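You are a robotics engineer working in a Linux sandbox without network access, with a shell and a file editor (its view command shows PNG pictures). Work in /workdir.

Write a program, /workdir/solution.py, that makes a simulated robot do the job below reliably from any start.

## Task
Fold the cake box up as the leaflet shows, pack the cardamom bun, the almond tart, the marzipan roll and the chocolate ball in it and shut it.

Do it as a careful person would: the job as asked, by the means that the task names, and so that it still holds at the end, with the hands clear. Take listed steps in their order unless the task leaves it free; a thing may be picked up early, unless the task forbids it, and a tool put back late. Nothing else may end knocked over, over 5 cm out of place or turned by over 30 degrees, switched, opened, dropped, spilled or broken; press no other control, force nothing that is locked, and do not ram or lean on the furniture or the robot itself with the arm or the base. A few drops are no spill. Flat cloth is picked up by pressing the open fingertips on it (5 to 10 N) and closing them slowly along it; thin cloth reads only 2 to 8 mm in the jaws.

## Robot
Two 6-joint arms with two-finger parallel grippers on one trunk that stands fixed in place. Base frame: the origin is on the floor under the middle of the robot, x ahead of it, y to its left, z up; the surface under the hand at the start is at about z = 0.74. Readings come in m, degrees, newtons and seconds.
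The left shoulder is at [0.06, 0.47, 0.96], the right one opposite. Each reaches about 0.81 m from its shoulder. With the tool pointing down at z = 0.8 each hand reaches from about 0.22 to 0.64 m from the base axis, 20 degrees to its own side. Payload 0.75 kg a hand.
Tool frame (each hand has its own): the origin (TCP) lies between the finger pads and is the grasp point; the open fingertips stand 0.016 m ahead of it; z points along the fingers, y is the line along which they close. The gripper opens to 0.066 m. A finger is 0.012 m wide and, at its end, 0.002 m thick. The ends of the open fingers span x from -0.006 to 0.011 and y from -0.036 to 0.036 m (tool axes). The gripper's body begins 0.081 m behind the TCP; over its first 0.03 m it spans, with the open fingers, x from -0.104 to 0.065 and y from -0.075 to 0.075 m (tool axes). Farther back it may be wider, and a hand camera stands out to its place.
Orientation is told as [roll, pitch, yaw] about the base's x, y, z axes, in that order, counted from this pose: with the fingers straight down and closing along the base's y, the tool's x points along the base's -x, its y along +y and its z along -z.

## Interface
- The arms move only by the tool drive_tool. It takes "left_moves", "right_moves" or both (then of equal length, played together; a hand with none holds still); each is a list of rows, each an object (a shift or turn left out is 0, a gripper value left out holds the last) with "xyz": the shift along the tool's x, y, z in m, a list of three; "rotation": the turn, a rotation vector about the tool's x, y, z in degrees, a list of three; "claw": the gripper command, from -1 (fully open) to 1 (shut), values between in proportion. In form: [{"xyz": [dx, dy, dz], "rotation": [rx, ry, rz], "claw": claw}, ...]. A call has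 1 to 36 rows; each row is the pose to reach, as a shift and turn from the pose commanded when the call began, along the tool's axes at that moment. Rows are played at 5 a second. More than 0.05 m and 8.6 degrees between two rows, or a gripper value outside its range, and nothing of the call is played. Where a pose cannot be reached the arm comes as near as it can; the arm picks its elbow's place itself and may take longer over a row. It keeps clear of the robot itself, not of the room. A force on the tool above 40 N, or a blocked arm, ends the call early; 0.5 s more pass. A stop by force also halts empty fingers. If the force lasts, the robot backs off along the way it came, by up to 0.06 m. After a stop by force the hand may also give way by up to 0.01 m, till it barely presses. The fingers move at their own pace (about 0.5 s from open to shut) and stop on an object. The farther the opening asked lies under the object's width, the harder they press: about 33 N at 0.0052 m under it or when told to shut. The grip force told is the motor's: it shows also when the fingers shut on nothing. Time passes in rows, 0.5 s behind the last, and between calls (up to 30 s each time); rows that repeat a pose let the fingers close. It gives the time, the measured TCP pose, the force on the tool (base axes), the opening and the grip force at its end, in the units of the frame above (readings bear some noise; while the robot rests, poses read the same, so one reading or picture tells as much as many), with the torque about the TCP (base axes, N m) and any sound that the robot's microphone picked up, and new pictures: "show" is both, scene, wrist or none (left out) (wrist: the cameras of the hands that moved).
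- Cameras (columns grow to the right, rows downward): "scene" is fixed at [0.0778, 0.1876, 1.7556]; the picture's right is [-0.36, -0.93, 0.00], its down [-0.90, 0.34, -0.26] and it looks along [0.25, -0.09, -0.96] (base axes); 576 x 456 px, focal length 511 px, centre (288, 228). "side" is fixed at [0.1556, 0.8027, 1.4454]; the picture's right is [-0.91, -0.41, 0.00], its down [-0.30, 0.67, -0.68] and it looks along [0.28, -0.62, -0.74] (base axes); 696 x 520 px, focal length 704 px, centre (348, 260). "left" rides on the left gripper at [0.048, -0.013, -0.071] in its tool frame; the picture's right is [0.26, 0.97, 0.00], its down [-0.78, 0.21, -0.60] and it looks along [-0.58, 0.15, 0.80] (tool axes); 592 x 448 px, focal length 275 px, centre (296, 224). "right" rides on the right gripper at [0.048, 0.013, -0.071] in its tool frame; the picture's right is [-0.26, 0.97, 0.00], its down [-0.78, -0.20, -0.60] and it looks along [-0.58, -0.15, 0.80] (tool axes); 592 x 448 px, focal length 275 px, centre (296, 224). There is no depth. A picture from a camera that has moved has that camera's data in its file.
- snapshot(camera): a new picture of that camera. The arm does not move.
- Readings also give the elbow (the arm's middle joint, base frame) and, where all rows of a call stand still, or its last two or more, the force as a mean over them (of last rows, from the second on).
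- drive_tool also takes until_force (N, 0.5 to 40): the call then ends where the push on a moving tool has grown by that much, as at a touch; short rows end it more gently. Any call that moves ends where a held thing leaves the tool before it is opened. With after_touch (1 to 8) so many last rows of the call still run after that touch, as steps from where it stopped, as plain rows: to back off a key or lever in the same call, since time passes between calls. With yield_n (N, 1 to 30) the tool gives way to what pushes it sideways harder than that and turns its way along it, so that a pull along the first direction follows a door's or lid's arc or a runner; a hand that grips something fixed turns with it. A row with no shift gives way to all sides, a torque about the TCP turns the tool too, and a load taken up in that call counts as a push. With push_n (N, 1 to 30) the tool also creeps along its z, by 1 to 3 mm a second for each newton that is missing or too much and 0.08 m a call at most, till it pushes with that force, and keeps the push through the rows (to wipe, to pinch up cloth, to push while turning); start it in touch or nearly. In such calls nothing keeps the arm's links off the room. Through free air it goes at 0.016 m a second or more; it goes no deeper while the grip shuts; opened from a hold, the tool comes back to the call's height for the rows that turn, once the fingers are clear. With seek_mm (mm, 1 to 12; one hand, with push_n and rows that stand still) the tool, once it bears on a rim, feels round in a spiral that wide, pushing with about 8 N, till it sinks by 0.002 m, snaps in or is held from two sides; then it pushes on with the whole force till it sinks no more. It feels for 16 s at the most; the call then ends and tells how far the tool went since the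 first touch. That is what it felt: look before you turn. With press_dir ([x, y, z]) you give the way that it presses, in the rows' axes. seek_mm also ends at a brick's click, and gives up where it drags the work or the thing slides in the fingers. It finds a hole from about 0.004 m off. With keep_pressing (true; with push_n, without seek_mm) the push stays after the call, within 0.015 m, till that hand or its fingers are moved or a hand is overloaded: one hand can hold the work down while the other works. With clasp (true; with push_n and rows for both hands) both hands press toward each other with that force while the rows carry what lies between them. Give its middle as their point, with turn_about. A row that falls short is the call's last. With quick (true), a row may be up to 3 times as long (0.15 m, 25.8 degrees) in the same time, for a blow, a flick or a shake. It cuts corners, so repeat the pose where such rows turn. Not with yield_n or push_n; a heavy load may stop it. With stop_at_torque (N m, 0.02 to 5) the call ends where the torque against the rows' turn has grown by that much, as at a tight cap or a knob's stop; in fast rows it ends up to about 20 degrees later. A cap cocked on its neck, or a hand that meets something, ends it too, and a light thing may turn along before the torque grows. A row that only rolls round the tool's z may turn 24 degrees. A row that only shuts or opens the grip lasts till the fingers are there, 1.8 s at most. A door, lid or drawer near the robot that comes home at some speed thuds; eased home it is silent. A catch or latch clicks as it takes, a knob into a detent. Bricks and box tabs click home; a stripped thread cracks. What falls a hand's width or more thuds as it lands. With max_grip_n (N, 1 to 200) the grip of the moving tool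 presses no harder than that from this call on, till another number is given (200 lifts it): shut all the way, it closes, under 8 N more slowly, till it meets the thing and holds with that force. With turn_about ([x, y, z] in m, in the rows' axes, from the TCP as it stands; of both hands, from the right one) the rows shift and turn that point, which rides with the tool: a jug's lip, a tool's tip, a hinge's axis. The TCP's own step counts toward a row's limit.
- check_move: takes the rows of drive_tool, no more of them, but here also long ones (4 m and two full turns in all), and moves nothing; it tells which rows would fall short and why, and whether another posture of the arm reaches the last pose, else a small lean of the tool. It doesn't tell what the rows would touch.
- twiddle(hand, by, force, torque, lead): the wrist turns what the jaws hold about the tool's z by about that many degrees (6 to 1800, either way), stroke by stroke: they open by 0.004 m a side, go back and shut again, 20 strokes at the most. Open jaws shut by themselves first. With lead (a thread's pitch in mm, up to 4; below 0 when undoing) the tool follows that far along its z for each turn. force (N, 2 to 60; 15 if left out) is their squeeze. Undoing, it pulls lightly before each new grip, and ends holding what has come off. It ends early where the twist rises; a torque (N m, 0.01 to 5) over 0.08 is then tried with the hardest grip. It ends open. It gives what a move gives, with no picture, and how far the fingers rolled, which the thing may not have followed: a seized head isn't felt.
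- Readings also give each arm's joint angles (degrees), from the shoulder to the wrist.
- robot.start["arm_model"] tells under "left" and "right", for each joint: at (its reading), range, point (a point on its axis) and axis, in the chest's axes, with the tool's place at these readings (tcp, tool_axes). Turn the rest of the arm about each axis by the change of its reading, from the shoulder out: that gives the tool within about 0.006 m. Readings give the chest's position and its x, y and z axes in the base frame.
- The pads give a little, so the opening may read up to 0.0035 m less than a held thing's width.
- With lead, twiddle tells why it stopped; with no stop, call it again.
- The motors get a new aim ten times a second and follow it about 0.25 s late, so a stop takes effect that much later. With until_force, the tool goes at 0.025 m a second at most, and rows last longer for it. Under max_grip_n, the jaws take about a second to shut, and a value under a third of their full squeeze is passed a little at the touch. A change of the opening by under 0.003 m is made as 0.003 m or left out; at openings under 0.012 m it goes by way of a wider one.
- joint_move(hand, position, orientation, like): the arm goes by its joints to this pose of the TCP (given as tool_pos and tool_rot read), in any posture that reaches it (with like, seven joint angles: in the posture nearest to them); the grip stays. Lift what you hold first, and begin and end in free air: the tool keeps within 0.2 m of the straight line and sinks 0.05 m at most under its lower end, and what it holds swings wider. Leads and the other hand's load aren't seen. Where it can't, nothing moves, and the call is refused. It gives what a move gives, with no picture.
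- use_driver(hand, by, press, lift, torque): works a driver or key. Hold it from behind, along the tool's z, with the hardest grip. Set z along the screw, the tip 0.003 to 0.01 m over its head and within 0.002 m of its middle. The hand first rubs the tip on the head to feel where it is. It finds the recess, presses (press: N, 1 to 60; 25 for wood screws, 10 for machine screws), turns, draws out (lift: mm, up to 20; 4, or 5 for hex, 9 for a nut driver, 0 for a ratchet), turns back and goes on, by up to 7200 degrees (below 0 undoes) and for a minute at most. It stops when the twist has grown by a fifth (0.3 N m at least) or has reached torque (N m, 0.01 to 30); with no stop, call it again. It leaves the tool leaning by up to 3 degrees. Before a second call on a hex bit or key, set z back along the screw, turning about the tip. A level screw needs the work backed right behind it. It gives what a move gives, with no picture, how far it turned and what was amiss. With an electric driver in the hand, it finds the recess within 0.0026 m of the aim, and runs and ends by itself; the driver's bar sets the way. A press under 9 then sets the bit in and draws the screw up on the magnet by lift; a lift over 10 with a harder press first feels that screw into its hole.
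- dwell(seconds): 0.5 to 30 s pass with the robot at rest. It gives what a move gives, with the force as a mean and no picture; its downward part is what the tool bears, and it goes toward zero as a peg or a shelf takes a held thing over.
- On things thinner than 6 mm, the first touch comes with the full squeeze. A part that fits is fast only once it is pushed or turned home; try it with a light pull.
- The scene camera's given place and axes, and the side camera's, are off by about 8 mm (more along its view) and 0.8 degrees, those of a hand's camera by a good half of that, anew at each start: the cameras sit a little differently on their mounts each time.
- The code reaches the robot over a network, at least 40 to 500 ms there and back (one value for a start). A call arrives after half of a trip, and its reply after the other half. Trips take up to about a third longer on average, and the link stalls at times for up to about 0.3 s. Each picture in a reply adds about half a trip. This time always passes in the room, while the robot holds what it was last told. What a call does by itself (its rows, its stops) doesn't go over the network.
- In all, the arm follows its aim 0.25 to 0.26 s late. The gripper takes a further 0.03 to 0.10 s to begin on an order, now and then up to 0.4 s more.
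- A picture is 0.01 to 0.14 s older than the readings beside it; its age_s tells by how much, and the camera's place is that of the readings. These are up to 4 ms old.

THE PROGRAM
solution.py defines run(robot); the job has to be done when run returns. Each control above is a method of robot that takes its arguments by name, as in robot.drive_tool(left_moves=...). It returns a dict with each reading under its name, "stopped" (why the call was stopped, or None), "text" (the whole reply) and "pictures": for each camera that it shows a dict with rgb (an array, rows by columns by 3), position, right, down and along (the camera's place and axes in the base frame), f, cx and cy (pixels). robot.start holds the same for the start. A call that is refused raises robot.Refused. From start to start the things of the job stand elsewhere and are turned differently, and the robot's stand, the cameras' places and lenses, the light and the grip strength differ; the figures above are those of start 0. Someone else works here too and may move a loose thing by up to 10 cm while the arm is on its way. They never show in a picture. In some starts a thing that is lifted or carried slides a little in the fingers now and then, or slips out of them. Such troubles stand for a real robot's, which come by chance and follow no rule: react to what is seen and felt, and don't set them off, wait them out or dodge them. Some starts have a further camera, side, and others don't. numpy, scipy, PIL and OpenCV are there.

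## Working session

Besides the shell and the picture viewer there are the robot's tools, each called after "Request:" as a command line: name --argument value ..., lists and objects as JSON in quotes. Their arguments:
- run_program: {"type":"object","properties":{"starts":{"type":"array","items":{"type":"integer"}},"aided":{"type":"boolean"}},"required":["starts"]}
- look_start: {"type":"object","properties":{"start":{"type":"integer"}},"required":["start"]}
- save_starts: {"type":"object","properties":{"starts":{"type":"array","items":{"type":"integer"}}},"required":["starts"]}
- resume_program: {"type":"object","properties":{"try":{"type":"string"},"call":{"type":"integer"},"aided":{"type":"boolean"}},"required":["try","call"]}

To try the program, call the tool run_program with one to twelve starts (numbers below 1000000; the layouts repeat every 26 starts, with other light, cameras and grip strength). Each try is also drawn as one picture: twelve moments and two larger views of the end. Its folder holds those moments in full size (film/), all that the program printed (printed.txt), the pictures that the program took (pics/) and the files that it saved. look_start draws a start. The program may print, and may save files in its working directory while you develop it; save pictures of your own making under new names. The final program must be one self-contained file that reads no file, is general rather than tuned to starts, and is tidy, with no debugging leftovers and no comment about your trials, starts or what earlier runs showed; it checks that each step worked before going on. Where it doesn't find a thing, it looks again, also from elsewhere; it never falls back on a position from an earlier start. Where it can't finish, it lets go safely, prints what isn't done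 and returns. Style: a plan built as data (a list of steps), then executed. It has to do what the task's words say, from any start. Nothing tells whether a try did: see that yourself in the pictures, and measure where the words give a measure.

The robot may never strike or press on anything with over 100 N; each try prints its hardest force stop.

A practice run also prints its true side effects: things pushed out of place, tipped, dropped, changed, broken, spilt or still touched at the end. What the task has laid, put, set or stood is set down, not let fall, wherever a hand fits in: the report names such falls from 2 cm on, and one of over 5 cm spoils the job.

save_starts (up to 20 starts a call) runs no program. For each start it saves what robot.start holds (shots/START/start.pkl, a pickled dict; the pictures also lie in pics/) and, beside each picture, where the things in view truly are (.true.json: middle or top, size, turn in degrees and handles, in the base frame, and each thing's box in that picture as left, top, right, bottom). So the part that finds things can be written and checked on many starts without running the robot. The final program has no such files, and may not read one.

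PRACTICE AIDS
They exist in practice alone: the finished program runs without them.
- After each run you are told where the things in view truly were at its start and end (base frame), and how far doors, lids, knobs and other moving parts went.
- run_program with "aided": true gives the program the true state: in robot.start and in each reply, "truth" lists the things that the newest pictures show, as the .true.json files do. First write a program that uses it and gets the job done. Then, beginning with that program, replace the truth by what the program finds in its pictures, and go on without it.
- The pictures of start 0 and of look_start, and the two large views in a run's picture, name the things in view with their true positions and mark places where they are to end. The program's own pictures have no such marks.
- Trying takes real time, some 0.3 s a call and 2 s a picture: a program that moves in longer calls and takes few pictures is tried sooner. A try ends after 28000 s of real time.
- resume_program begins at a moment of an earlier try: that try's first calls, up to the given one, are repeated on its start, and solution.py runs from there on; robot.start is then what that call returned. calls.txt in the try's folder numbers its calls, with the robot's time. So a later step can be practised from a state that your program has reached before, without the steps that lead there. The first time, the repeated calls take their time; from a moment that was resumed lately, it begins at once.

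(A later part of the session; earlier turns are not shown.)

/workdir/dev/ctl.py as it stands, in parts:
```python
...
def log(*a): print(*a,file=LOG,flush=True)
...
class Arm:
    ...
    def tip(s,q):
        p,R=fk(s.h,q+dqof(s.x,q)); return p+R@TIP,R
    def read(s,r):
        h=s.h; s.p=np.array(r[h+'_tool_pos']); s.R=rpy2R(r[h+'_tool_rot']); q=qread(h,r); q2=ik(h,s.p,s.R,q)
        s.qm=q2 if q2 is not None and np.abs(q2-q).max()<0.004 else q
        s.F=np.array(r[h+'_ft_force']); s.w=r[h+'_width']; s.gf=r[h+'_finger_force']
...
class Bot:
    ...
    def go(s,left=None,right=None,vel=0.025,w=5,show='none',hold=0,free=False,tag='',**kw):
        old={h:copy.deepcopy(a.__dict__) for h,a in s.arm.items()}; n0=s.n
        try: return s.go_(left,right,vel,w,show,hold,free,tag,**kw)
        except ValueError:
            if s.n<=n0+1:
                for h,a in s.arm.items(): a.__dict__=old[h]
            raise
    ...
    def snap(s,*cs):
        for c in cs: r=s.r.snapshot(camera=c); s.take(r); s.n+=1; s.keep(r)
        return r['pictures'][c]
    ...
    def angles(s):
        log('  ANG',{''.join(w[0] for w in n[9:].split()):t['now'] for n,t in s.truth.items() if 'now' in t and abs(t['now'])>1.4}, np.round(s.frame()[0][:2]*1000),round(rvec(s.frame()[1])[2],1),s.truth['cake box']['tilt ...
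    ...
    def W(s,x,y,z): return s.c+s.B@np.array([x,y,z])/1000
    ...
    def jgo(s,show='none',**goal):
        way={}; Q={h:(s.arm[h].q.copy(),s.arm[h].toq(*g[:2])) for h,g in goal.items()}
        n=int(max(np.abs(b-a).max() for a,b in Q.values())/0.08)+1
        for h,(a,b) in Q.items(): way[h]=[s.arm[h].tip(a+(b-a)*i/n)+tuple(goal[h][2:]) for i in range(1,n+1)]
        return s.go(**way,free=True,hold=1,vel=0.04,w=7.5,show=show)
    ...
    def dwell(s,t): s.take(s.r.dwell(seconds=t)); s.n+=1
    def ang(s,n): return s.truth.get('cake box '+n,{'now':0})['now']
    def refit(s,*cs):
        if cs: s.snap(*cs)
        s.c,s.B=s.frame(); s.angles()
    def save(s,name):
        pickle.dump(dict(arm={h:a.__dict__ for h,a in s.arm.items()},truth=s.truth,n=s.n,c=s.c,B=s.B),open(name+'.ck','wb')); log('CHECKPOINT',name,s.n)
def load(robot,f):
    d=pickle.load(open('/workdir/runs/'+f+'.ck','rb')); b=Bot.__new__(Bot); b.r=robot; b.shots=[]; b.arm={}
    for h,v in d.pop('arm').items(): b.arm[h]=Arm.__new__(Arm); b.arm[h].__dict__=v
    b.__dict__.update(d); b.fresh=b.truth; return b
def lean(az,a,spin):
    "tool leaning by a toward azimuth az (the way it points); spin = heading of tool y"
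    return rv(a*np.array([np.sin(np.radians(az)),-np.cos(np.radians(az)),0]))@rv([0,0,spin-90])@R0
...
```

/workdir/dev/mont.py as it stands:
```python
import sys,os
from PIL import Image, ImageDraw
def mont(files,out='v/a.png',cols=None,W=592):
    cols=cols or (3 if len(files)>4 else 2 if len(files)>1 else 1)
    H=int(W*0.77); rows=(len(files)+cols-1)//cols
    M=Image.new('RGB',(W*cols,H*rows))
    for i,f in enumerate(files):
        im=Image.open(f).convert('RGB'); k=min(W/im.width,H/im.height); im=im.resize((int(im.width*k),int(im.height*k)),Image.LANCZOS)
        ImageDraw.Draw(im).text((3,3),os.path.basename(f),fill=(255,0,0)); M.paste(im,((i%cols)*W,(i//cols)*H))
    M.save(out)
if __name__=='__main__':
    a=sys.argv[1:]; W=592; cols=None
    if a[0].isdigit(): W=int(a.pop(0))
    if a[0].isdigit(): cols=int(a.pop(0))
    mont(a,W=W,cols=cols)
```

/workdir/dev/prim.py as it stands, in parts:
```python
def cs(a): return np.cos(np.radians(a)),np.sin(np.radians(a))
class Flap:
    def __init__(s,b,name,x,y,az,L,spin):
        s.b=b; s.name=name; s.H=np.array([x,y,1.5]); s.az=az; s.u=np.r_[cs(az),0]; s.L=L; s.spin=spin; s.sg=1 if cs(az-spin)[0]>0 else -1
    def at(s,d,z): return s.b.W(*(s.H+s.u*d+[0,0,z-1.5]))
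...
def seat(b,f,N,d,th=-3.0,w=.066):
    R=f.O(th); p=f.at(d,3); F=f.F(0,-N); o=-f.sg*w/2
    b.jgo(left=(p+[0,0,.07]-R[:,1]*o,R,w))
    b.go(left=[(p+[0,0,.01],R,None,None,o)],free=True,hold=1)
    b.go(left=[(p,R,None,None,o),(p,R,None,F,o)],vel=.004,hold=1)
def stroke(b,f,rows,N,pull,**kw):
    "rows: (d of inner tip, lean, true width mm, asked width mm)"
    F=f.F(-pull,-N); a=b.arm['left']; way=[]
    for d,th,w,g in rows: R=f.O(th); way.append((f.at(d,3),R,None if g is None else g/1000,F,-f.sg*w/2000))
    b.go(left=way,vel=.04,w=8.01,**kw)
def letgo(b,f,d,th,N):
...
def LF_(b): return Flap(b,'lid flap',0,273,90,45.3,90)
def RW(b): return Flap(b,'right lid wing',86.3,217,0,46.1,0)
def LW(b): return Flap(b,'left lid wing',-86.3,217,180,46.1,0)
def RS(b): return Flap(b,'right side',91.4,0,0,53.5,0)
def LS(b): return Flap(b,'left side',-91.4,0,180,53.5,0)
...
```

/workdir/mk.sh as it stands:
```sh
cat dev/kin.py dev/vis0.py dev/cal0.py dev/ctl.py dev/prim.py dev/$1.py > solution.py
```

```bash
cd /workdir
python3 - <<'EOF'
s=open('/workdir/dev/prim.py').read()
s=s.replace("def __init__(s,b,name,x,y,az,L,spin):\n        s.b=b;","def __init__(s,b,name,x,y,az,L,spin,h='left'):\n        s.b=b; s.h=h;")
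s=s.replace("b.jgo(left=(p+[0,0,.07]-R[:,1]*o,R,w))","b.jgo(**{f.h:(p+[0,0,.07]-R[:,1]*o,R,w)})")
s=s.replace("b.go(left=[(p+[0,0,.01],R,None,None,o)],free=True,hold=1)","b.go(**{f.h:[(p+[0,0,.01],R,None,None,o)]},free=True,hold=1)")
s=s.replace("b.go(left=[(p,R,None,None,o),(p,R,None,F,o)],vel=.004,hold=1)","b.go(**{f.h:[(p,R,None,None,o),(p,R,None,F,o)]},vel=.004,hold=1)")
s=s.replace("a=b.arm['left']; way=[]","way=[]").replace("b.go(left=way,vel=.04,w=8.01,**kw)","return b.go(**{f.h:way},vel=.04,w=8.01,**kw)")
s+='''
def ramp(a,b,n): return np.linspace(a,b,n+1)[1:]
def crease(b,f,N=14,top=55,end=47,rhos=(0,24,40),show='wrist'):
    L=f.L; A=b.arm[f.h]; seat(b,f,N,(L-66)/2,-4); d=-1
    for k,rho in enumerate(rhos):
        w=L*cs(rho)[0]+1; g=w-3; a0=-4 if k==0 else -2
        stroke(b,f,[(d,a0,w,g)],N,0,hold=2,tag=f'close{g:.1f}',max_grip_n=200)
        stroke(b,f,[(d,a,w,None) for a in ramp(a0,top,10)],N,0,hold=3,show=show,tag='lean'); b.angles()
        stroke(b,f,[(d,a,w+4,w+4) for a in ramp(top,-2,8)],N*.7,0,hold=1,show=show); b.angles()
    ws=ramp(w,4,10); an=[-2,-2,-2,5,12,19,26,33,40,end]
    for i in (3,7,10):
        j={3:0,7:3,10:7}[i]
        stroke(b,f,[(d,a,x,x-1) for a,x in zip(an[j:i],ws[j:i])],N,0,hold=1,show=show,tag='shut'); b.angles()
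    b.dwell(5)
    stroke(b,f,[(d,a,x,x) for a,x in zip(ramp(end,5,6),ramp(4,40,6))],N*.5,0)
    stroke(b,f,[(d,5,40,40)],0,0); p,R=A.des; b.go(**{f.h:[(p+[0,0,.075],R)]},show=show,hold=1); b.refit('scene')
'''
open('/workdir/dev/prim.py','w').write(s)
EOF
cat > dev/e18.py <<'EOF'
def run(robot):
    b=load(robot,'021_start19/dragged'); b.refit('scene')
    for F in (RW,LW,LF_,RS,LS):
        f=F(b); log('---',f.name)
        try: crease(b,f)
        except ValueError as e:
            log(e); p,R=b.arm['left'].des; b.go(left=[(p,R,.066),(p,R,.066),(p+[0,0,.06],R,.066)]); b.refit('scene')
        b.save(F.__name__)
EOF
./mk.sh e18
```

```text
(no output)
```

Request:
resume_program --try "021_start19" --call 33 --aided true

```text
start 19: the program ran to its end; ended at 255 s after 127 calls; force stops 4, the hardest at 49 N; side effects: none; picture: runs/026_start19/film.png
truly, at the start (base frame, m): cake box middle [0.314, 0.13, 0.741], turned -5.0 degrees; cardamom bun middle [0.374, -0.297, 0.757], turned 47.0 degrees; cake box inside top [0.314, 0.132, 0.743], turned -5.0 degrees; almond tart middle [0.364, -0.173, 0.757], turned 131.0 degrees; marzipan roll middle [0.304, -0.236, 0.756], turned 142.0 degrees; chocolate ball middle [0.433, -0.238, 0.759], turned 47.0 degrees; cake box front wall middle [0.305, 0.027, 0.741], turned to -0.0 degrees (shut 90.0, open 0.0); cake box wall top middle [0.303, -0.002, 0.741], turned to -0.0 degrees (shut 90.0, open 0.0); cake box right front ear middle [0.423, 0.018, 0.741], turned to -0.0 degrees (shut 90.0, open 0.0); cake box right side middle [0.432, 0.12, 0.741], turned to -0.0 degrees (shut 90.0, open 0.0); cake box inner wall middle [0.3, -0.032, 0.741], turned to -0.0 degrees (shut 90.0,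 open 0.0); cake box left front ear middle [0.188, 0.038, 0.741], turned to -0.0 degrees (shut 90.0, open 0.0); cake box back wall middle [0.323, 0.233, 0.741], turned to -0.0 degrees (shut 90.0, open 0.0); cake box left side middle [0.196, 0.14, 0.741], turned to -0.0 degrees (shut 90.0, open 0.0); cake box right back ear middle [0.44, 0.223, 0.741], turned to 0.0 degrees (shut 90.0, open 0.0); cake tray middle [0.367, -0.235, 0.745], turned 47.0 degrees
truly, at the end (base frame, m): cake box middle [0.33, 0.122, 0.742], turned 4.0 degrees; cardamom bun middle [0.374, -0.297, 0.757], turned 47.0 degrees; cake box inside top [0.33, 0.124, 0.743], turned 4.0 degrees; almond tart middle [0.364, -0.173, 0.757], turned 131.0 degrees; marzipan roll middle [0.304, -0.236, 0.756], turned 142.0 degrees; chocolate ball middle [0.433, -0.238, 0.759], turned 47.0 degrees; cake box left side middle [0.212, 0.114, 0.742], turned to 0.4 degrees (shut 90.0, open 0.0); cake box left front ear middle [0.219, 0.012, 0.742], turned to 0.1 degrees (shut 90.0, open 0.0); cake box left back ear middle [0.205, 0.216, 0.742], turned to 0.0 degrees (shut 90.0, open 0.0); cake box front wall middle [0.337, 0.019, 0.742], turned to 0.0 degrees (shut 90.0, open 0.0); cake box back wall middle [0.323, 0.225, 0.742], turned to -0.0 degrees (shut 90.0, open 0.0); cake box wall top middle [0.339, -0.011, 0.742], turned to -0.0 degrees (shut 90.0, open 0.0); cake box inner wall middle [0.341, -0.04, 0.742], turned to -0.0 degrees (shut 90.0, open 0.0); cake tray middle [0.367, -0.235, 0.745], turned 47.0 degrees; cake box right side middle [0.448, 0.13, 0.742], turned to -0.0 degrees (shut 90.0, open 0.0); cake box left lid wing middle [0.209, 0.319, 0.742], turned to 0.5 degrees (shut 90.0, open 0.0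)
truly, parts that move: cake box front wall turns from 90 (shut) to 0 (open) degrees: -0 at the start, -0 to 0.2 on the way, 0 at the end; cake box wall top turns from 90 (shut) to 0 (open) degrees: -0 at the start, -0 to -0 on the way, -0 at the end; cake box right front ear turns from 90 (shut) to 0 (open) degrees: -0 at the start, -0 to 0.2 on the way, 0.2 at the end; cake box right side turns from 90 (shut) to 0 (open) degrees: -0 at the start, -0 to 1.4 on the way, -0 at the end; cake box inner wall turns from 90 (shut) to 0 (open) degrees: -0 at the start, -0 to -0 on the way, -0 at the end; cake box left front ear turns from 90 (shut) to 0 (open) degrees: -0 at the start, -0 to 0.1 on the way, 0.1 at the end; cake box back wall turns from 90 (shut) to 0 (open) degrees: -0 at the start, -0 to 0.2 on the way, -0 at the end; cake box left side turns from 90 (shut) to 0 (open) degrees: -0 at the start, -0 to 0.5 on the way, 0.4 at the end
```

```bash
cd /workdir; cat > lg2.sh <<'EOF'
python3 - "$@" <<'EOP'
import glob,re,sys
L=open(sorted(glob.glob('/workdir/runs/*'))[-1]+'/log.txt').read().split('\n'); out=[]
for l in L:
    if re.match(r'\S*  [lr] ',l) or l.startswith('   TEXT'): continue
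    l=re.sub(r'\s+',' ',l).replace("'",'').replace('[ ','[').replace(' ]',']').replace('. ',' ').replace('.]',']').replace(': ',':')
    if l.startswith(' ANG') and out and 'ANG' not in out[-1] and not out[-1].startswith('---'): out[-1]+=l
    else: out.append(l)
print('\n'.join(o[:int(sys.argv[2]) if len(sys.argv)>2 else 220] for o in out[-int(sys.argv[1]):]))
EOP
EOF
chmod +x lg2.sh; ./lg2.sh 90
```

```text
 ANG {} [384 138] 0.9 
--- right lid wing
42 close44.1 l 89.4 [89.1 215.3 2.1] e [2.8 -1.9 -0.6] [-0.5 -0.7 -0.4] F [13 -3 16] w 0.0451 4.4
44 lean l 93.4 [82.6 213.5 3.7] e [-4 -2.7 -2.3] [-2.1 1.9 0.9] F [4 -0 25] w 0.0409 0.1 ANG {} [383 137] 1.9 
 ANG {} [383 137] 1.8 
48 close40.1 l 99.2 [85.2 213.2 2.2] e [0.1 -4 -0.6] [-0.6 -0.6 -0.5] F [15 -3 6] w 0.0435 8.5
50 lean l 103.1 [82.2 212.5 3.7] e [-4.1 -3.8 -1.8] [-2.1 1.9 0.6] F [3 0 26] w 0.0378 0.1 ANG {} [385 138] 2.5 
 ANG {} [385 138] 2.7 
54 close33.3 l 109.0 [86 213.3 2.4] e [0.9 -3.7 -0.4] [-0.7 -0.6 0.1] F [15 -4 4] w 0.0367 11.2
56 lean l 112.9 [82.5 212.9 3.5] e [-4.1 -3.5 -2.4] [-1.9 2.2 0.8] F [3 0 26] w 0.0301 0.1 ANG {} [380 139] 3.0 
 ANG {} [380 140] 3.0 
60 shut l 118.4 [85.7 213.9 2.3] e [0.8 -3 -0.6] [-0.6 -0.5 0.3] F [17 -3 5] w 0.0274 4.8 ANG {} [371 142] 2.3 
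62 shut l 121.2 [83.5 215.4 3.2] e [-3 -1.5 -0.4] [-0.9 0.2 1] F [8 -2 2] w 0.0109 0.0 ANG {} [368 142] 3.5 
64 shut l 124.1 [81.8 214.6 3.2] e [-1.8 -2.3 1.9] [-1.9 1.1 1.4] F [5 2 27] w 0.0089 0.2 ANG {} [367 142] 3.8 
 ANG {} [367 141] 3.6 
CHECKPOINT RW 72
--- left lid wing
 left hand would fall short:row 3, 4 (row 3:the arm would meet the robots body; short by 0.023 m and 0.0 degrees; no clear posture reaches the last pose from here; it does with the tool turned by [-1.0, 15.0, 0.0] degree
CHECKPOINT LW 78
--- lid flap
86 close43.3 l 153.7 [-1.9 279 2.1] e [-1.6 4.8 -0.6] [0.4 0.1 -0.6] F [2 9 16] w 0.0418 0.1
88 lean l 157.3 [-1.1 272.5 3.1] e [-1.5 -1.1 -3.6] [-2.2 -0.1 1.8] F [-5 17 29] w 0.0384 0.0 ANG {} [369 137] 3.9 
STOP stopped in row 2 (left hand):the force on the tool passed its limit at 44 N (the readings are from after the stop); the commanded pose is now the measured one ANG {} [367 136] 3.5 
92 close39.4 l 162.0 [-1.9 272.4 2.1] e [-1.5 -0.9 -0.6] [0.5 -0.7 -1] F [8 -3 10] w 0.0398 0.8
STOP stopped in row 12 (left hand):the force on the tool passed its limit at 40 N (the readings are from after the stop); the commanded pose is now the measured one
94 lean l 165.3 [-1.5 271.1 3.4] e [0 0 0] [0 0 0] F [6 -8 4] w 0.0379 0.0 ANG {} [369 135] 4.2 
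 ANG {} [364 133] 3.2 
98 close32.7 l 170.1 [-2 272.9 2.4] e [-1.8 0.4 -0.8] [-1 -0.6 -0.4] F [-6 3 3] w 0.0347 5.0
100 lean l 173.8 [-1.4 271.3 3.1] e [-1.9 -2.4 -3.7] [-3.5 -0.5 2.3] F [-1 14 36] w 0.0276 0.1 ANG {} [364 130] 3.1 
STOP stopped in row 2 (left hand):the force on the tool passed its limit at 49 N (the readings are from after the stop); the commanded pose is now the measured one ANG {} [363 131] 3.1 1
104 shut l 178.7 [-1.1 273.2 3] e [-0.9 1.1 0.3] [1.1 -0 -0.9] F [3 4 8] w 0.026 2.4 ANG {} [364 129] 3.3 
106 shut l 180.8 [-0.6 274.7 3] e [-0.8 1.8 -0.5] [-0.2 -0.4 2] F [-9 16 31] w 0.0115 0.1 ANG {} [364 128] 3.4 
STOP stopped in row 4 (left hand):the force on the tool passed its limit at 40 N (the readings are from after the stop); the commanded pose is now the measured one
108 shut l 183.2 [-0.5 273.8 2.8] e [0 0 0] [0 0 0] F [-0 -1 3] w 0.0 0.0 ANG {} [364 128] 3.4 
 ANG {} [360 122] 2.8 
CHECKPOINT LF_ 116
--- right side
124 close51.5 l 205.1 [91.9 1.7 2.1] e [1.4 1.2 -0.4] [0.8 -1.1 -1.1] F [9 -9 20] w 0.0543 7.8
126 lean l 208.7 [88.3 1.5 4.2] e [-3 3.5 -2] [-3.1 2.7 3.7] F [8 -6 20] w 0.0486 0.0 ANG {} [359 121] 3.9 
 ANG {} [358 122] 2.9 
130 close46.9 l 214.2 [93.2 1.6 2.6] e [2.6 1.2 0] [0.3 -0.9 -1] F [16 -14 7] w 0.0496 8.5
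132 lean l 217.9 [88.2 1.4 3.7] e [-3.2 3 -2.4] [-2.8 2.5 3.3] F [6 -5 21] w 0.0437 0.1 ANG {} [356 120] 4.5 
 ANG {} [355 121] 4.4 
136 close39.0 l 222.9 [95 1.1 2.5] e [4.1 1.1 -0.2] [0.2 -0.9 0.1] F [17 -14 6] w 0.0409 4.8
138 lean l 226.6 [88.7 1.5 3.9] e [-2.7 3 -2] [-3.2 2.8 3.6] F [7 -6 21] w 0.0362 0.0 ANG {} [347 122] 4.9 
 ANG {} [346 123] 4.4 
142 shut l 231.8 [95.3 2.3 2.3] e [5.6 2.4 -0.4] [0.2 -1 0.2] F [16 -12 7] w 0.0319 6.9 ANG {} [344 124] 4.0 
144 shut l 234.1 [90.4 3.6 3.1] e [-1.1 3.9 -0.6] [-1.4 1.7 2.8] F [12 -10 6] w 0.0129 0.0 ANG {} [331 123] 4.6 
146 shut l 236.6 [89.6 3.5 3.7] e [-2.1 3.5 -0.7] [-2.8 2 3.6] F [8 -4 20] w 0.0001 0.0 ANG {} [331 123] 4.6 
 ANG {} [330 122] 3.9 
CHECKPOINT RS 154
--- left side
STOP stopped in row 11 (left hand):the arm was blocked (arm near the robots body); the commanded pose is now the measured one
 left hand would fall short:row 1, 2, 3, 4 (row 1:the arm would meet the robots body; short by 0.01 m and 0.0 degrees; no clear posture reaches the last pose from here) ANG {} [330 122] 4.1 
CHECKPOINT LS 160
```

```bash
cd /workdir; cat > dev/e19.py <<'EOF'
def run(robot):
    b=load(robot,'021_start19/dragged'); b.refit('scene')
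    f=Flap(b,'right side',91.4,-55,0,53.5,0); N=14; L=f.L
    b.jgo(right=(b.W(120,-200,25),b.B@lean(90,48,180),.066))
    def see(): b.snap('left','right'); b.angles()
    seat(b,f,N,(L-66)/2,-4); see()
    stroke(b,f,[(-3,-4,L+3,L+3)],N,0,hold=2,tag='c1',max_grip_n=200); see()
    stroke(b,f,[(-1,-4,L+1,L-2)],N,0,hold=2,tag='c2'); see()
    for a in (-2,0,2,5,9): stroke(b,f,[(-1,a,L+1,None)],N,0,hold=1,tag=f'lean{a}'); see()
EOF
./mk.sh e19
```

```text
(no output)
```

Request:
resume_program --try "021_start19" --call 33 --aided true

```text
start 19: the program crashed; ended at 93 s after 5 calls; force stops 0; side effects: none; picture: runs/027_start19/film.png
truly, at the start (base frame, m): cake box middle [0.314, 0.13, 0.741], turned -5.0 degrees; cardamom bun middle [0.374, -0.297, 0.757], turned 47.0 degrees; cake box inside top [0.314, 0.132, 0.743], turned -5.0 degrees; almond tart middle [0.364, -0.173, 0.757], turned 131.0 degrees; marzipan roll middle [0.304, -0.236, 0.756], turned 142.0 degrees; chocolate ball middle [0.433, -0.238, 0.759], turned 47.0 degrees; cake box front wall middle [0.305, 0.027, 0.741], turned to -0.0 degrees (shut 90.0, open 0.0); cake box wall top middle [0.303, -0.002, 0.741], turned to -0.0 degrees (shut 90.0, open 0.0); cake box right front ear middle [0.423, 0.018, 0.741], turned to -0.0 degrees (shut 90.0, open 0.0); cake box right side middle [0.432, 0.12, 0.741], turned to -0.0 degrees (shut 90.0, open 0.0); cake box inner wall middle [0.3, -0.032, 0.741], turned to -0.0 degrees (shut 90.0, open 0.0); cake box left front ear middle [0.188, 0.038, 0.741], turned to -0.0 degrees (shut 90.0, open 0.0); cake box back wall middle [0.323, 0.233, 0.741], turned to -0.0 degrees (shut 90.0, open 0.0); cake box left side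 middle [0.196, 0.14, 0.741], turned to -0.0 degrees (shut 90.0, open 0.0); cake box right back ear middle [0.44, 0.223, 0.741], turned to 0.0 degrees (shut 90.0, open 0.0); cake tray middle [0.367, -0.235, 0.745], turned 47.0 degrees
truly, at the end (base frame, m): cake box middle [0.384, 0.138, 0.742], turned 1.0 degrees; cardamom bun middle [0.374, -0.297, 0.757], turned 47.0 degrees; cake box inside top [0.384, 0.139, 0.743], turned 1.0 degrees; almond tart middle [0.364, -0.173, 0.757], turned 131.0 degrees; marzipan roll middle [0.304, -0.236, 0.756], turned 142.0 degrees; chocolate ball middle [0.433, -0.238, 0.759], turned 47.0 degrees; cake box right front ear middle [0.504, 0.037, 0.742], turned to 0.0 degrees (shut 90.0, open 0.0); cake box right side middle [0.502, 0.14, 0.742], turned to 0.0 degrees (shut 90.0, open 0.0); cake box inner wall middle [0.387, -0.025, 0.742], turned to 0.0 degrees (shut 90.0, open 0.0); cake box front wall middle [0.386, 0.034, 0.742], turned to 0.0 degrees (shut 90.0, open 0.0); cake box wall top middle [0.386, 0.005, 0.742], turned to 0.0 degrees (shut 90.0, open 0.0); cake box leaflet middle [0.643, 0.17, 0.873], turned -82.0 degrees; cake box right back ear middle [0.5, 0.242, 0.742], turned to 0.1 degrees (shut 90.0, open 0.0); cake box back wall middle [0.382, 0.241, 0.742], turned to 0.0 degrees (shut 90.0, open 0.0); cake tray middle [0.367, -0.235, 0.745], turned 47.0 degrees; cake box left front ear middle [0.268, 0.033, 0.742], turned to -0.0 degrees (shut 90.0, open 0.0)
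truly, parts that move: cake box front wall turns from 90 (shut) to 0 (open) degrees: -0 at the start, -0 to -0 on the way, 0 at the end; cake box wall top turns from 90 (shut) to 0 (open) degrees: -0 at the start, -0 to -0 on the way, 0 at the end; cake box right front ear turns from 90 (shut) to 0 (open) degrees: -0 at the start, -0 to -0 on the way, 0 at the end; cake box right side turns from 90 (shut) to 0 (open) degrees: -0 at the start, -0 to -0 on the way, 0 at the end; cake box inner wall turns from 90 (shut) to 0 (open) degrees: -0 at the start, -0 to -0 on the way, 0 at the end; cake box left front ear turns from 90 (shut) to 0 (open) degrees: -0 at the start, -0 to -0 on the way, -0 at the end; cake box back wall turns from 90 (shut) to 0 (open) degrees: -0 at the start, -0 to -0 on the way, 0 at the end; cake box left side turns from 90 (shut) to 0 (open) degrees: -0 at the start, -0 to -0 on the way, 0 at the end
Traceback (most recent call last):
  File "solution.py", line 385, in run
    seat(b,f,N,(L-66)/2,-4); see()
    ~~~~^^^^^^^^^^^^^^^^^^^
  File "solution.py", line 327, in seat
    b.go(**{f.h:[(p+[0,0,.01],R,None,None,o)]},free=True,hold=1)
    ~~~~^^^^^^^^^^^^^^^^^^^^^^^^^^^^^^^^^^^^^^^^^^^^^^^^^^^^^^^^
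  File "solution.py", line 200, in go
    try: return s.go_(left,right,vel,w,show,hold,free,tag,**kw)
                ~~~~~^^^^^^^^^^^^^^^^^^^^^^^^^^^^^^^^^^^^^^^^^^
  File "solution.py", line 210, in go_
    a.off=P[h][-1][4]; P[h]=[a.step(p,R,F,o)+(g,) for p,R,g,F,o in P[h]]
                             ~~~~~~^^^^^^^^^
  File "solution.py", line 175, in step
    q=s.toq(p,R); d=q-s.q; s.moved+=np.abs(d); s.lag=np.clip(s.lag+4*d,-BAND,BAND); s.q=q; s.des=(p,R)
  File "solution.py", line 172, in toq
    if q is None or (q<QLO).any() or (q>QHI).any(): raise ValueError(f'{s.h} out of reach {p} {None if q is None else np.degrees(q)}')
                                                    ^^^^^^^^^^^^^^^^^^^^^^^^^^^^^^^^^^^^^^^^^^^^^^^^^^^^^^^^^^^^^^^^^^^^^^^^^^^^^^^^^^
ValueError: left out of reach [0.5031 0.0845 0.7507] [-40.5779  70.8886  25.9111  -2.2516  86.1186  48.3956]
```

```bash
cd /workdir; ./lg2.sh 90; R=$(ls -d runs/* | tail -1); ls $R/pics/*.png | wc -l;  python3 dev/mont.py 500 3 $(ls $R/pics/*left.png | tail -8 | sed -n '1p;3p;6p') $(ls $R/pics/*right.png | tail -8| sed -n '1p;3p;6p')
```

```text
 ANG {} [384 138] 0.9 

2ls: cannot access 'runs/027_start19/pics/*left.png': No such file or directory
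ls: cannot access 'runs/027_start19/pics/*right.png': No such file or directory
Traceback (most recent call last):
AttributeError: '_idat' object has no attribute 'fileno'

During handling of the above exception, another exception occurred:

Traceback (most recent call last):
  File "/workdir/dev/mont.py", line 15, in <module>
    mont(a,W=W,cols=cols)
    ~~~~^^^^^^^^^^^^^^^^^
  File "/workdir/dev/mont.py", line 10, in mont
    M.save(out)
    ~~~~~~^^^^^
ValueError: cannot write empty image
```

View /workdir/v/a.png

```bash
cd /workdir; cat > dev/dry.py <<'EOF'
"dry run of solution.py on a perfect arm: python3 dev/dry.py  (catches reach errors and typos)"
import os,sys,tempfile,numpy as np
src=open('/workdir/solution.py').read(); os.chdir(tempfile.mkdtemp()); G={}; exec(compile(src,'solution.py','exec'),G)
class Fake:
    t=0
    def rd(s,**k):
        b=s.b; r={'time_s':round(s.t,1),'text':'','stopped':None,'pictures':{c:{'rgb':np.zeros((4,4,3),'u1')} for c in ('scene','side','left','right')}}
        for h,a in b.arm.items():
            p,R=G['fk'](h,a.q); q=np.degrees(a.q*G['SG'][h])
            r.update({h+'_tool_pos':p,h+'_tool_rot':G['Rot'].from_matrix(R@G['R0'].T).as_euler('xyz',degrees=True),h+'_joint angles':[q[0],q[1],0,*q[2:]],h+'_ft_force':[0,0,0],h+'_width':s.w.get(h,.066),h+'_finger_force':0})
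        return r
    w={}
    def drive_tool(s,**k):
        for h in ('left','right'):
            for row in k.get(h+'_moves',[]):
                if 'claw' in row: s.w[h]=(1-row['claw'])*.033
        s.t+=.2*len(k.get('left_moves') or k.get('right_moves'))+.9; return s.rd()
    def check_move(s,**k): return {'text':''}
    def snapshot(s,**k): return s.rd()
    def dwell(s,seconds): s.t+=seconds; return s.rd()
F=Fake(); ld=G['load']
def load(r,f): F.b=ld(r,f); return F.b
G['load']=load; lg=G['log']
def log(*a):
    t=' '.join(map(str,a))
    if 'reach' in t or 'WARN' in t: print(t[:200])
G['log']=log
st=G['Arm'].step; seen=set()
def step(s,p,R,F_=None,off=0):
    r=st(s,p,R,F_,off); q=np.degrees(s.q); k=(s.h,tuple(np.round(p*30)))
    m=[n for n,c in (('q2',q[1]>67),('q5',abs(q[4])<10),('q4',abs(q[3])>165),('q6',abs(q[5])>168),('q3',q[2]<22)) if c]
    if m and k not in seen: seen.add(k); print('near limit',m,s.h,np.round(p,3),np.round(q))
    return r
G['Arm'].step=step
G['run'](F); print('dry ok',round(F.t),'s')
EOF
echo 'python3 dev/dry.py 2>&1 | tail -${2:-8}' >> mk.sh
cat > dev/e19.py <<'EOF'
def run(robot):
    b=load(robot,'021_start19/dragged'); b.refit('scene')
    f=Flap(b,'left side',-91.4,0,180,53.5,0); N=14; L=f.L
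    b.jgo(right=(b.W(-115,-125,25),b.B@lean(90,46,180),.066))
    def see(): b.snap('left','right'); b.angles()
    seat(b,f,N,(L-66)/2,-4); see()
    stroke(b,f,[(-3,-4,L+3,L+3)],N,0,hold=2,tag='c1',max_grip_n=200); see()
    stroke(b,f,[(-1,-4,L+1,L-2)],N,0,hold=2,tag='c2'); see()
    for a in (-2,0,2,5,9): stroke(b,f,[(-1,a,L+1,None)],N,0,hold=1,tag=f'lean{a}'); see()
EOF
./mk.sh e19
```

```text
near limit ['q5'] right [ 0.44  -0.116  0.866] [ 46.  19. 113. -52.   8.  49.]
near limit ['q5'] right [ 0.421 -0.078  0.847] [ 48.  23. 113. -60.  -1.  50.]
near limit ['q5'] right [ 0.407 -0.061  0.836] [ 49.  25. 112. -63.  -5.  51.]
near limit ['q5'] right [ 0.39  -0.045  0.825] [ 49.  26. 112. -67.  -9.  52.]
dry ok 21 s
```

Request:
resume_program --try "021_start19" --call 33 --aided true

```text
start 19: the program crashed; ended at 91 s after 8 calls; force stops 0; side effects: none; picture: runs/028_start19/film.png
truly, at the start (base frame, m): cake box middle [0.314, 0.13, 0.741], turned -5.0 degrees; cardamom bun middle [0.374, -0.297, 0.757], turned 47.0 degrees; cake box inside top [0.314, 0.132, 0.743], turned -5.0 degrees; almond tart middle [0.364, -0.173, 0.757], turned 131.0 degrees; marzipan roll middle [0.304, -0.236, 0.756], turned 142.0 degrees; chocolate ball middle [0.433, -0.238, 0.759], turned 47.0 degrees; cake box front wall middle [0.305, 0.027, 0.741], turned to -0.0 degrees (shut 90.0, open 0.0); cake box wall top middle [0.303, -0.002, 0.741], turned to -0.0 degrees (shut 90.0, open 0.0); cake box right front ear middle [0.423, 0.018, 0.741], turned to -0.0 degrees (shut 90.0, open 0.0); cake box right side middle [0.432, 0.12, 0.741], turned to -0.0 degrees (shut 90.0, open 0.0); cake box inner wall middle [0.3, -0.032, 0.741],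 turned to -0.0 degrees (shut 90.0, open 0.0); cake box left front ear middle [0.188, 0.038, 0.741], turned to -0.0 degrees (shut 90.0, open 0.0); cake box back wall middle [0.323, 0.233, 0.741], turned to -0.0 degrees (shut 90.0, open 0.0); cake box left side middle [0.196, 0.14, 0.741], turned to -0.0 degrees (shut 90.0, open 0.0); cake box right back ear middle [0.44, 0.223, 0.741], turned to 0.0 degrees (shut 90.0, open 0.0); cake tray middle [0.367, -0.235, 0.745], turned 47.0 degrees
truly, at the end (base frame, m): cake box middle [0.384, 0.138, 0.742], turned 1.0 degrees; cardamom bun middle [0.374, -0.297, 0.757], turned 47.0 degrees; cake box inside top [0.384, 0.139, 0.743], turned 1.0 degrees; almond tart middle [0.364, -0.173, 0.757], turned 131.0 degrees; marzipan roll middle [0.304, -0.236, 0.756], turned 142.0 degrees; chocolate ball middle [0.433, -0.238, 0.759], turned 47.0 degrees; cake box left side middle [0.266, 0.136, 0.742], turned to 0.0 degrees (shut 90.0, open 0.0); cake box left front ear middle [0.268, 0.033, 0.742], turned to -0.0 degrees (shut 90.0, open 0.0); cake box left back ear middle [0.264, 0.238, 0.742], turned to 0.0 degrees (shut 90.0, open 0.0); cake box wall top middle [0.386, 0.005, 0.742], turned to 0.0 degrees (shut 90.0, open 0.0); cake box inner wall middle [0.387, -0.025, 0.742], turned to 0.0 degrees (shut 90.0, open 0.0); cake box front wall middle [0.386, 0.034, 0.742], turned to 0.0 degrees (shut 90.0, open 0.0); cake box back wall middle [0.382, 0.241, 0.742], turned to 0.0 degrees (shut 90.0, open 0.0); cake box left lid wing middle [0.273, 0.34, 0.742], turned to 0.0 degrees (shut 90.0, open 0.0); cake box right front ear middle [0.504, 0.037, 0.742], turned to 0.0 degrees (shut 90.0, open 0.0); cake box lid middle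 [0.381, 0.339, 0.742], turned to -0.0 degrees (shut 90.0, open 0.0)
truly, parts that move: cake box front wall turns from 90 (shut) to 0 (open) degrees: -0 at the start, -0 to -0 on the way, 0 at the end; cake box wall top turns from 90 (shut) to 0 (open) degrees: -0 at the start, -0 to -0 on the way, 0 at the end; cake box right front ear turns from 90 (shut) to 0 (open) degrees: -0 at the start, -0 to -0 on the way, 0 at the end; cake box right side turns from 90 (shut) to 0 (open) degrees: -0 at the start, -0 to -0 on the way, 0 at the end; cake box inner wall turns from 90 (shut) to 0 (open) degrees: -0 at the start, -0 to -0 on the way, 0 at the end; cake box left front ear turns from 90 (shut) to 0 (open) degrees: -0 at the start, -0 to -0 on the way, -0 at the end; cake box back wall turns from 90 (shut) to 0 (open) degrees: -0 at the start, -0 to -0 on the way, 0 at the end; cake box left side turns from 90 (shut) to 0 (open) degrees: -0 at the start, -0 to -0 on the way, 0 at the end
Traceback (most recent call last):
  File "solution.py", line 385, in run
    seat(b,f,N,(L-66)/2,-4); see()
    ~~~~^^^^^^^^^^^^^^^^^^^
  File "solution.py", line 328, in seat
    b.go(**{f.h:[(p,R,None,None,o),(p,R,None,F,o)]},vel=.004,hold=1)
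    ~~~~^^^^^^^^^^^^^^^^^^^^^^^^^^^^^^^^^^^^^^^^^^^^^^^^^^^^^^^^^^^^
  File "solution.py", line 200, in go
    try: return s.go_(left,right,vel,w,show,hold,free,tag,**kw)
                ~~~~~^^^^^^^^^^^^^^^^^^^^^^^^^^^^^^^^^^^^^^^^^^
  File "solution.py", line 232, in go_
    if 'short' in t: raise ValueError(tag+' '+t[:300])
                     ^^^^^^^^^^^^^^^^^^^^^^^^^^^^^^^^^
ValueError:  left hand would fall short: row 4, 5 (row 4: the arm would meet the robot's body; short by 0.005 m and 1.0 degrees; no clear posture reaches the last pose from here; it does with the tool turned by [-1.0, 15.0, 0.0] degrees about the base axes)
```

```bash
cd /workdir; ./lg2.sh 90; R=$(ls -d runs/* | tail -1); ls $R/pics/*.png | wc -l;  python3 dev/mont.py 500 3 $(ls $R/pics/*left.png | tail -8 | sed -n '1p;3p;6p') $(ls $R/pics/*right.png | tail -8| sed -n '1p;3p;6p') 2>&1 | tail -1
```

```text
 ANG {} [384 138] 0.9 

2
ValueError: cannot write empty imagels: cannot access 'runs/028_start19/pics/*left.png': No such file or directory
ls: cannot access 'runs/028_start19/pics/*right.png': No such file or directory
```

View /workdir/v/a.png

```bash
cd /workdir; sed -i "s/f=Flap(b,'left side',-91.4,0,180,53.5,0)/f=Flap(b,'right side',91.4,-20,0,53.5,0)/; s/b.W(-115,-125,25),b.B@lean(90,46,180)/b.W(125,-150,25),b.B@lean(90,46,180)/" dev/e19.py; ./mk.sh e19
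```

```text
dry ok 22 s
```

Request:
resume_program --try "021_start19" --call 33 --aided true

```text
start 19: the program ran to its end; ended at 112 s after 39 calls; force stops 0; side effects: cake box is still touched; cake box right side is still touched; picture: runs/029_start19/film.png
truly, at the start (base frame, m): cake box middle [0.314, 0.13, 0.741], turned -5.0 degrees; cardamom bun middle [0.374, -0.297, 0.757], turned 47.0 degrees; cake box inside top [0.314, 0.132, 0.743], turned -5.0 degrees; almond tart middle [0.364, -0.173, 0.757], turned 131.0 degrees; marzipan roll middle [0.304, -0.236, 0.756], turned 142.0 degrees; chocolate ball middle [0.433, -0.238, 0.759], turned 47.0 degrees; cake box front wall middle [0.305, 0.027, 0.741], turned to -0.0 degrees (shut 90.0, open 0.0); cake box wall top middle [0.303, -0.002, 0.741], turned to -0.0 degrees (shut 90.0, open 0.0); cake box right front ear middle [0.423, 0.018, 0.741], turned to -0.0 degrees (shut 90.0, open 0.0); cake box right side middle [0.432, 0.12, 0.741], turned to -0.0 degrees (shut 90.0, open 0.0); cake box inner wall middle [0.3, -0.032, 0.741], turned to -0.0 degrees (shut 90.0, open 0.0); cake box left front ear middle [0.188, 0.038, 0.741], turned to -0.0 degrees (shut 90.0, open 0.0); cake box back wall middle [0.323, 0.233, 0.741], turned to -0.0 degrees (shut 90.0, open 0.0); cake box left side middle [0.196, 0.14, 0.741], turned to -0.0 degrees (shut 90.0, open 0.0); cake box right back ear middle [0.44, 0.223, 0.741], turned to 0.0 degrees (shut 90.0, open 0.0); cake tray middle [0.367, -0.235, 0.745], turned 47.0 degrees
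truly, at the end (base frame, m): cake box middle [0.385, 0.137, 0.741], turned 1.0 degrees; cardamom bun middle [0.374, -0.297, 0.757], turned 47.0 degrees; cake box inside top [0.385, 0.139, 0.743], turned 1.0 degrees; almond tart middle [0.364, -0.173, 0.757], turned 131.0 degrees; marzipan roll middle [0.304, -0.236, 0.756], turned 142.0 degrees; chocolate ball middle [0.433, -0.238, 0.759], turned 47.0 degrees; cake box right side middle [0.503, 0.14, 0.742], turned to 0.0 degrees (shut 90.0, open 0.0); cake box right front ear middle [0.506, 0.038, 0.742], turned to 0.0 degrees (shut 90.0, open 0.0); cake box right back ear middle [0.501, 0.243, 0.742], turned to 0.1 degrees (shut 90.0, open 0.0); cake box inner wall middle [0.389, -0.025, 0.742], turned to 0.0 degrees (shut 90.0, open 0.0); cake box wall top middle [0.388, 0.004, 0.742], turned to 0.0 degrees (shut 90.0, open 0.0); cake box front wall middle [0.388, 0.034, 0.742], turned to 0.0 degrees (shut 90.0, open 0.0); cake box leaflet middle [0.643, 0.17, 0.873], turned -82.0 degrees; cake box back wall middle [0.383, 0.24, 0.742], turned to 0.0 degrees (shut 90.0, open 0.0); cake box right lid wing middle [0.487, 0.344, 0.742], turned to 0.0 degrees (shut 90.0, open 0.0); cake box left side middle [0.267, 0.134, 0.742], turned to 0.0 degrees (shut 90.0, open 0.0)
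truly, parts that move: cake box front wall turns from 90 (shut) to 0 (open) degrees: -0 at the start, -0 to -0 on the way, 0 at the end; cake box wall top turns from 90 (shut) to 0 (open) degrees: -0 at the start, -0 to -0 on the way, 0 at the end; cake box right front ear turns from 90 (shut) to 0 (open) degrees: -0 at the start, -0 to -0 on the way, 0 at the end; cake box right side turns from 90 (shut) to 0 (open) degrees: -0 at the start, -0 to -0 on the way, 0 at the end; cake box inner wall turns from 90 (shut) to 0 (open) degrees: -0 at the start, -0 to -0 on the way, 0 at the end; cake box left front ear turns from 90 (shut) to 0 (open) degrees: -0 at the start, -0 to -0 on the way, -0 at the end; cake box back wall turns from 90 (shut) to 0 (open) degrees: -0 at the start, -0 to -0 on the way, 0 at the end; cake box left side turns from 90 (shut) to 0 (open) degrees: -0 at the start, -0 to -0 on the way, 0 at the end
```

```bash
cd /workdir; ./lg2.sh 90; R=$(ls -d runs/* | tail -1); ls $R/pics/*.png | wc -l;  python3 dev/mont.py 500 3 $(ls $R/pics/*left.png | tail -8 | sed -n '1p;3p;6p') $(ls $R/pics/*right.png | tail -8| sed -n '1p;3p;6p') 2>&1 | tail -1
```

```text
 ANG {} [384 138] 0.9 
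 ANG {} [384 138] 0.9 
46 c1 l 97.5 [92.6 -18.3 2.3] e [4 1.4 -0.1] [0.9 -1.1 -0.6] F [8 -5 11] w 0.0559 0.0 ANG {} [384 138] 0.9 
50 c2 l 100.0 [95.1 -18.6 2.2] e [3.1 1.2 -0.2] [0.9 -1 -0.5] F [-18 13 12] w 0.0514 0.3 ANG {} [386 137] 1.1 
54 lean-2 l 102.3 [95.3 -18.4 2.2] e [3.2 1.4 -0.3] [0.7 -1 -0.5] F [18 -14 6] w 0.0512 0.1 ANG {} [386 137] 1.1 
58 lean0 l 104.6 [95.2 -18.6 2.1] e [2.9 1.2 -0.6] [0.6 -0.7 -0.3] F [18 -14 6] w 0.0508 0.0 ANG {} [386 137] 1.1 
62 lean2 l 106.9 [95.1 -18.6 2] e [2.8 1.3 -0.8] [0.5 -0.6 -0.1] F [19 -13 6] w 0.0507 0.1 ANG {} [386 137] 1.2 
66 lean5 l 109.2 [95 -18.7 2.2] e [2.5 1.4 -1] [0.3 -0.1 0.2] F [19 -14 4] w 0.0504 0.1 ANG {} [386 137] 1.2 
70 lean9 l 111.5 [94.1 -18.4 2.3] e [1.7 1.8 -1.2] [0.1 0.4 0.6] F [18 -12 6] w 0.0504 0.0 ANG {} [385 137] 1.3 

18
```

View /workdir/v/a.png

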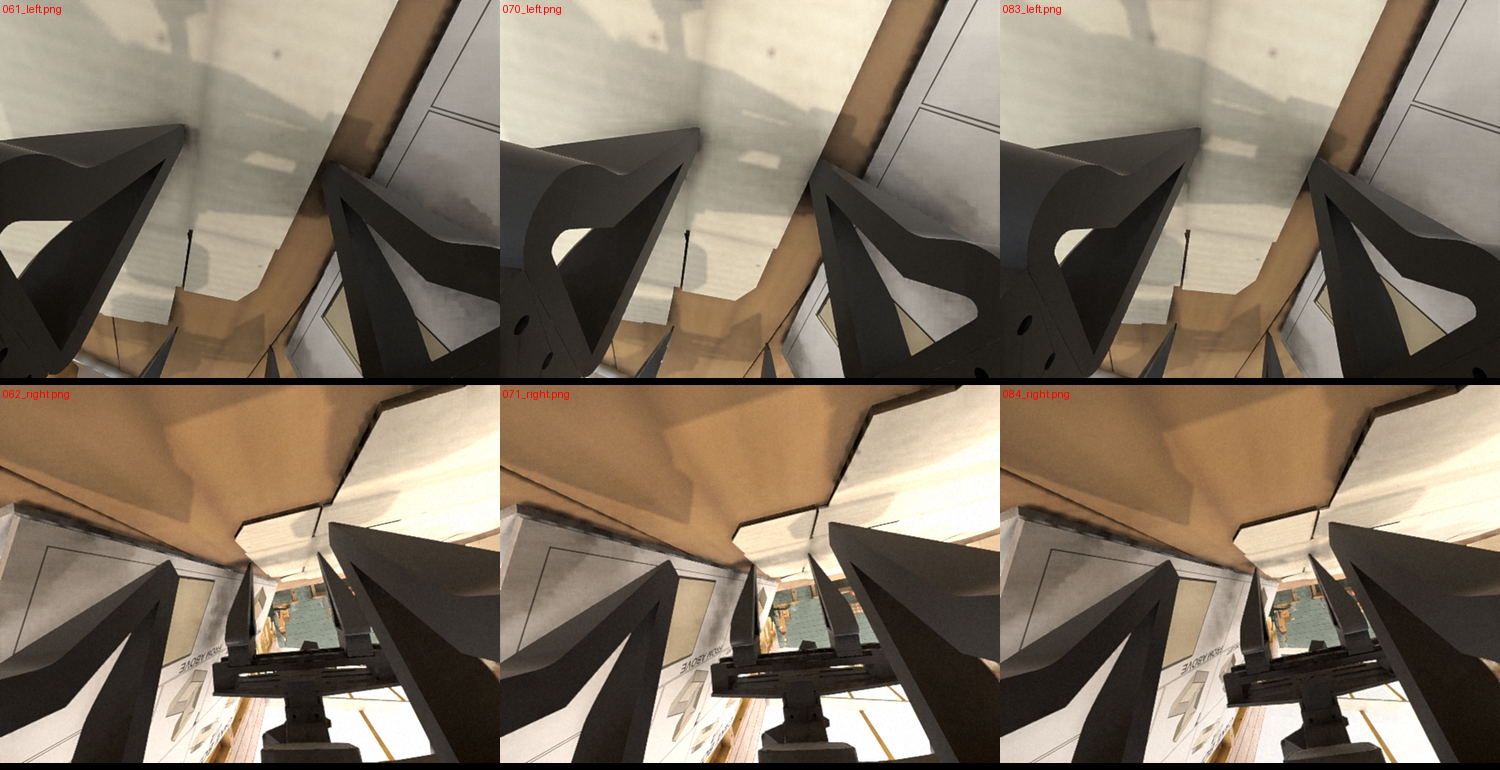

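```bash
cd /workdir
python3 - <<'EOF'
s=open('/workdir/dev/prim.py').read()
s=s[:s.index('def crease(')]+'''def tilt(b,f):
    a=b.arm[f.h]; p,R=a.tip(a.qm); return np.degrees(np.arcsin(R[2,1]*f.sg))
def crease(b,f,N=14,top=55,end=47,G=7,cycles=3,show='wrist',drop=1.7):
    L=f.L; A=b.arm[f.h]; d=-7; w=min(66,L+12); want=-np.degrees(drop/(L-d)); a0=want; seat(b,f,N,d,a0,w/1000)
    for i in range(4):
        e=want-tilt(b,f)
        if abs(e)<.35: break
        a0+=np.clip(e*1.2,-1.5,1.5); stroke(b,f,[(d,a0,w,None)],N,0,hold=1)
    log('level',i,round(a0,1),round(tilt(b,f),1)); rho=0
    for k in range(cycles):
        w1=L*cs(rho)[0]-d
        stroke(b,f,[(d,a0,w,0),(d,a0,(w+w1)/2,0),(d,a0,w1,0)],N,0,hold=4,tag=f'touch t{tilt(b,f):.1f}',max_grip_n=G); w=A.w*1000; g=w-1.5
        stroke(b,f,[(d,a,w,g) for a in np.r_[ramp(a0,10,4),ramp(10,top,7)]],N,0,hold=3,show=show,tag='lean',max_grip_n=200); b.angles()
        w=min(66,w+4); stroke(b,f,[(d,a,w,w) for a in ramp(top,a0,8)],N,0,hold=1,show=show); b.angles(); rho=b.ang(f.name)
    if rho>30:
        w=L*cs(rho)[0]-d; ws=ramp(w,6,10); an=[0,0,0,5,12,19,26,33,40,end]
        for j,i in ((0,3),(3,7),(7,10)):
            stroke(b,f,[(d,a,x,x-1) for a,x in zip(an[j:i],ws[j:i])],N,0,hold=1,show=show,tag='shut'); b.angles()
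        b.dwell(5)
        stroke(b,f,[(d,a,x,x) for a,x in zip(ramp(end,5,6),ramp(6,40,6))],N*.5,0); w=40
    stroke(b,f,[(d,2,w,w)],0,0); p,R=A.des; b.go(**{f.h:[(p+[0,0,.075],R)]},show=show,hold=1); b.refit('scene')
'''
open('/workdir/dev/prim.py','w').write(s)
EOF
cat > dev/e18.py <<'EOF'
def run(robot):
    b=load(robot,'021_start19/dragged'); b.refit('scene')
    for F in (RW,RS,LF_):
        f=F(b); log('---',f.name)
        try: crease(b,f,N=12,top=52)
        except ValueError as e:
            log(e); p,R=b.arm['left'].des; b.go(left=[(p,R,.066),(p,R,.066),(p+[0,0,.06],R,.066)]); b.refit('scene')
        b.save(F.__name__)
EOF
./mk.sh e18
```

```text
dry ok 107 s
```

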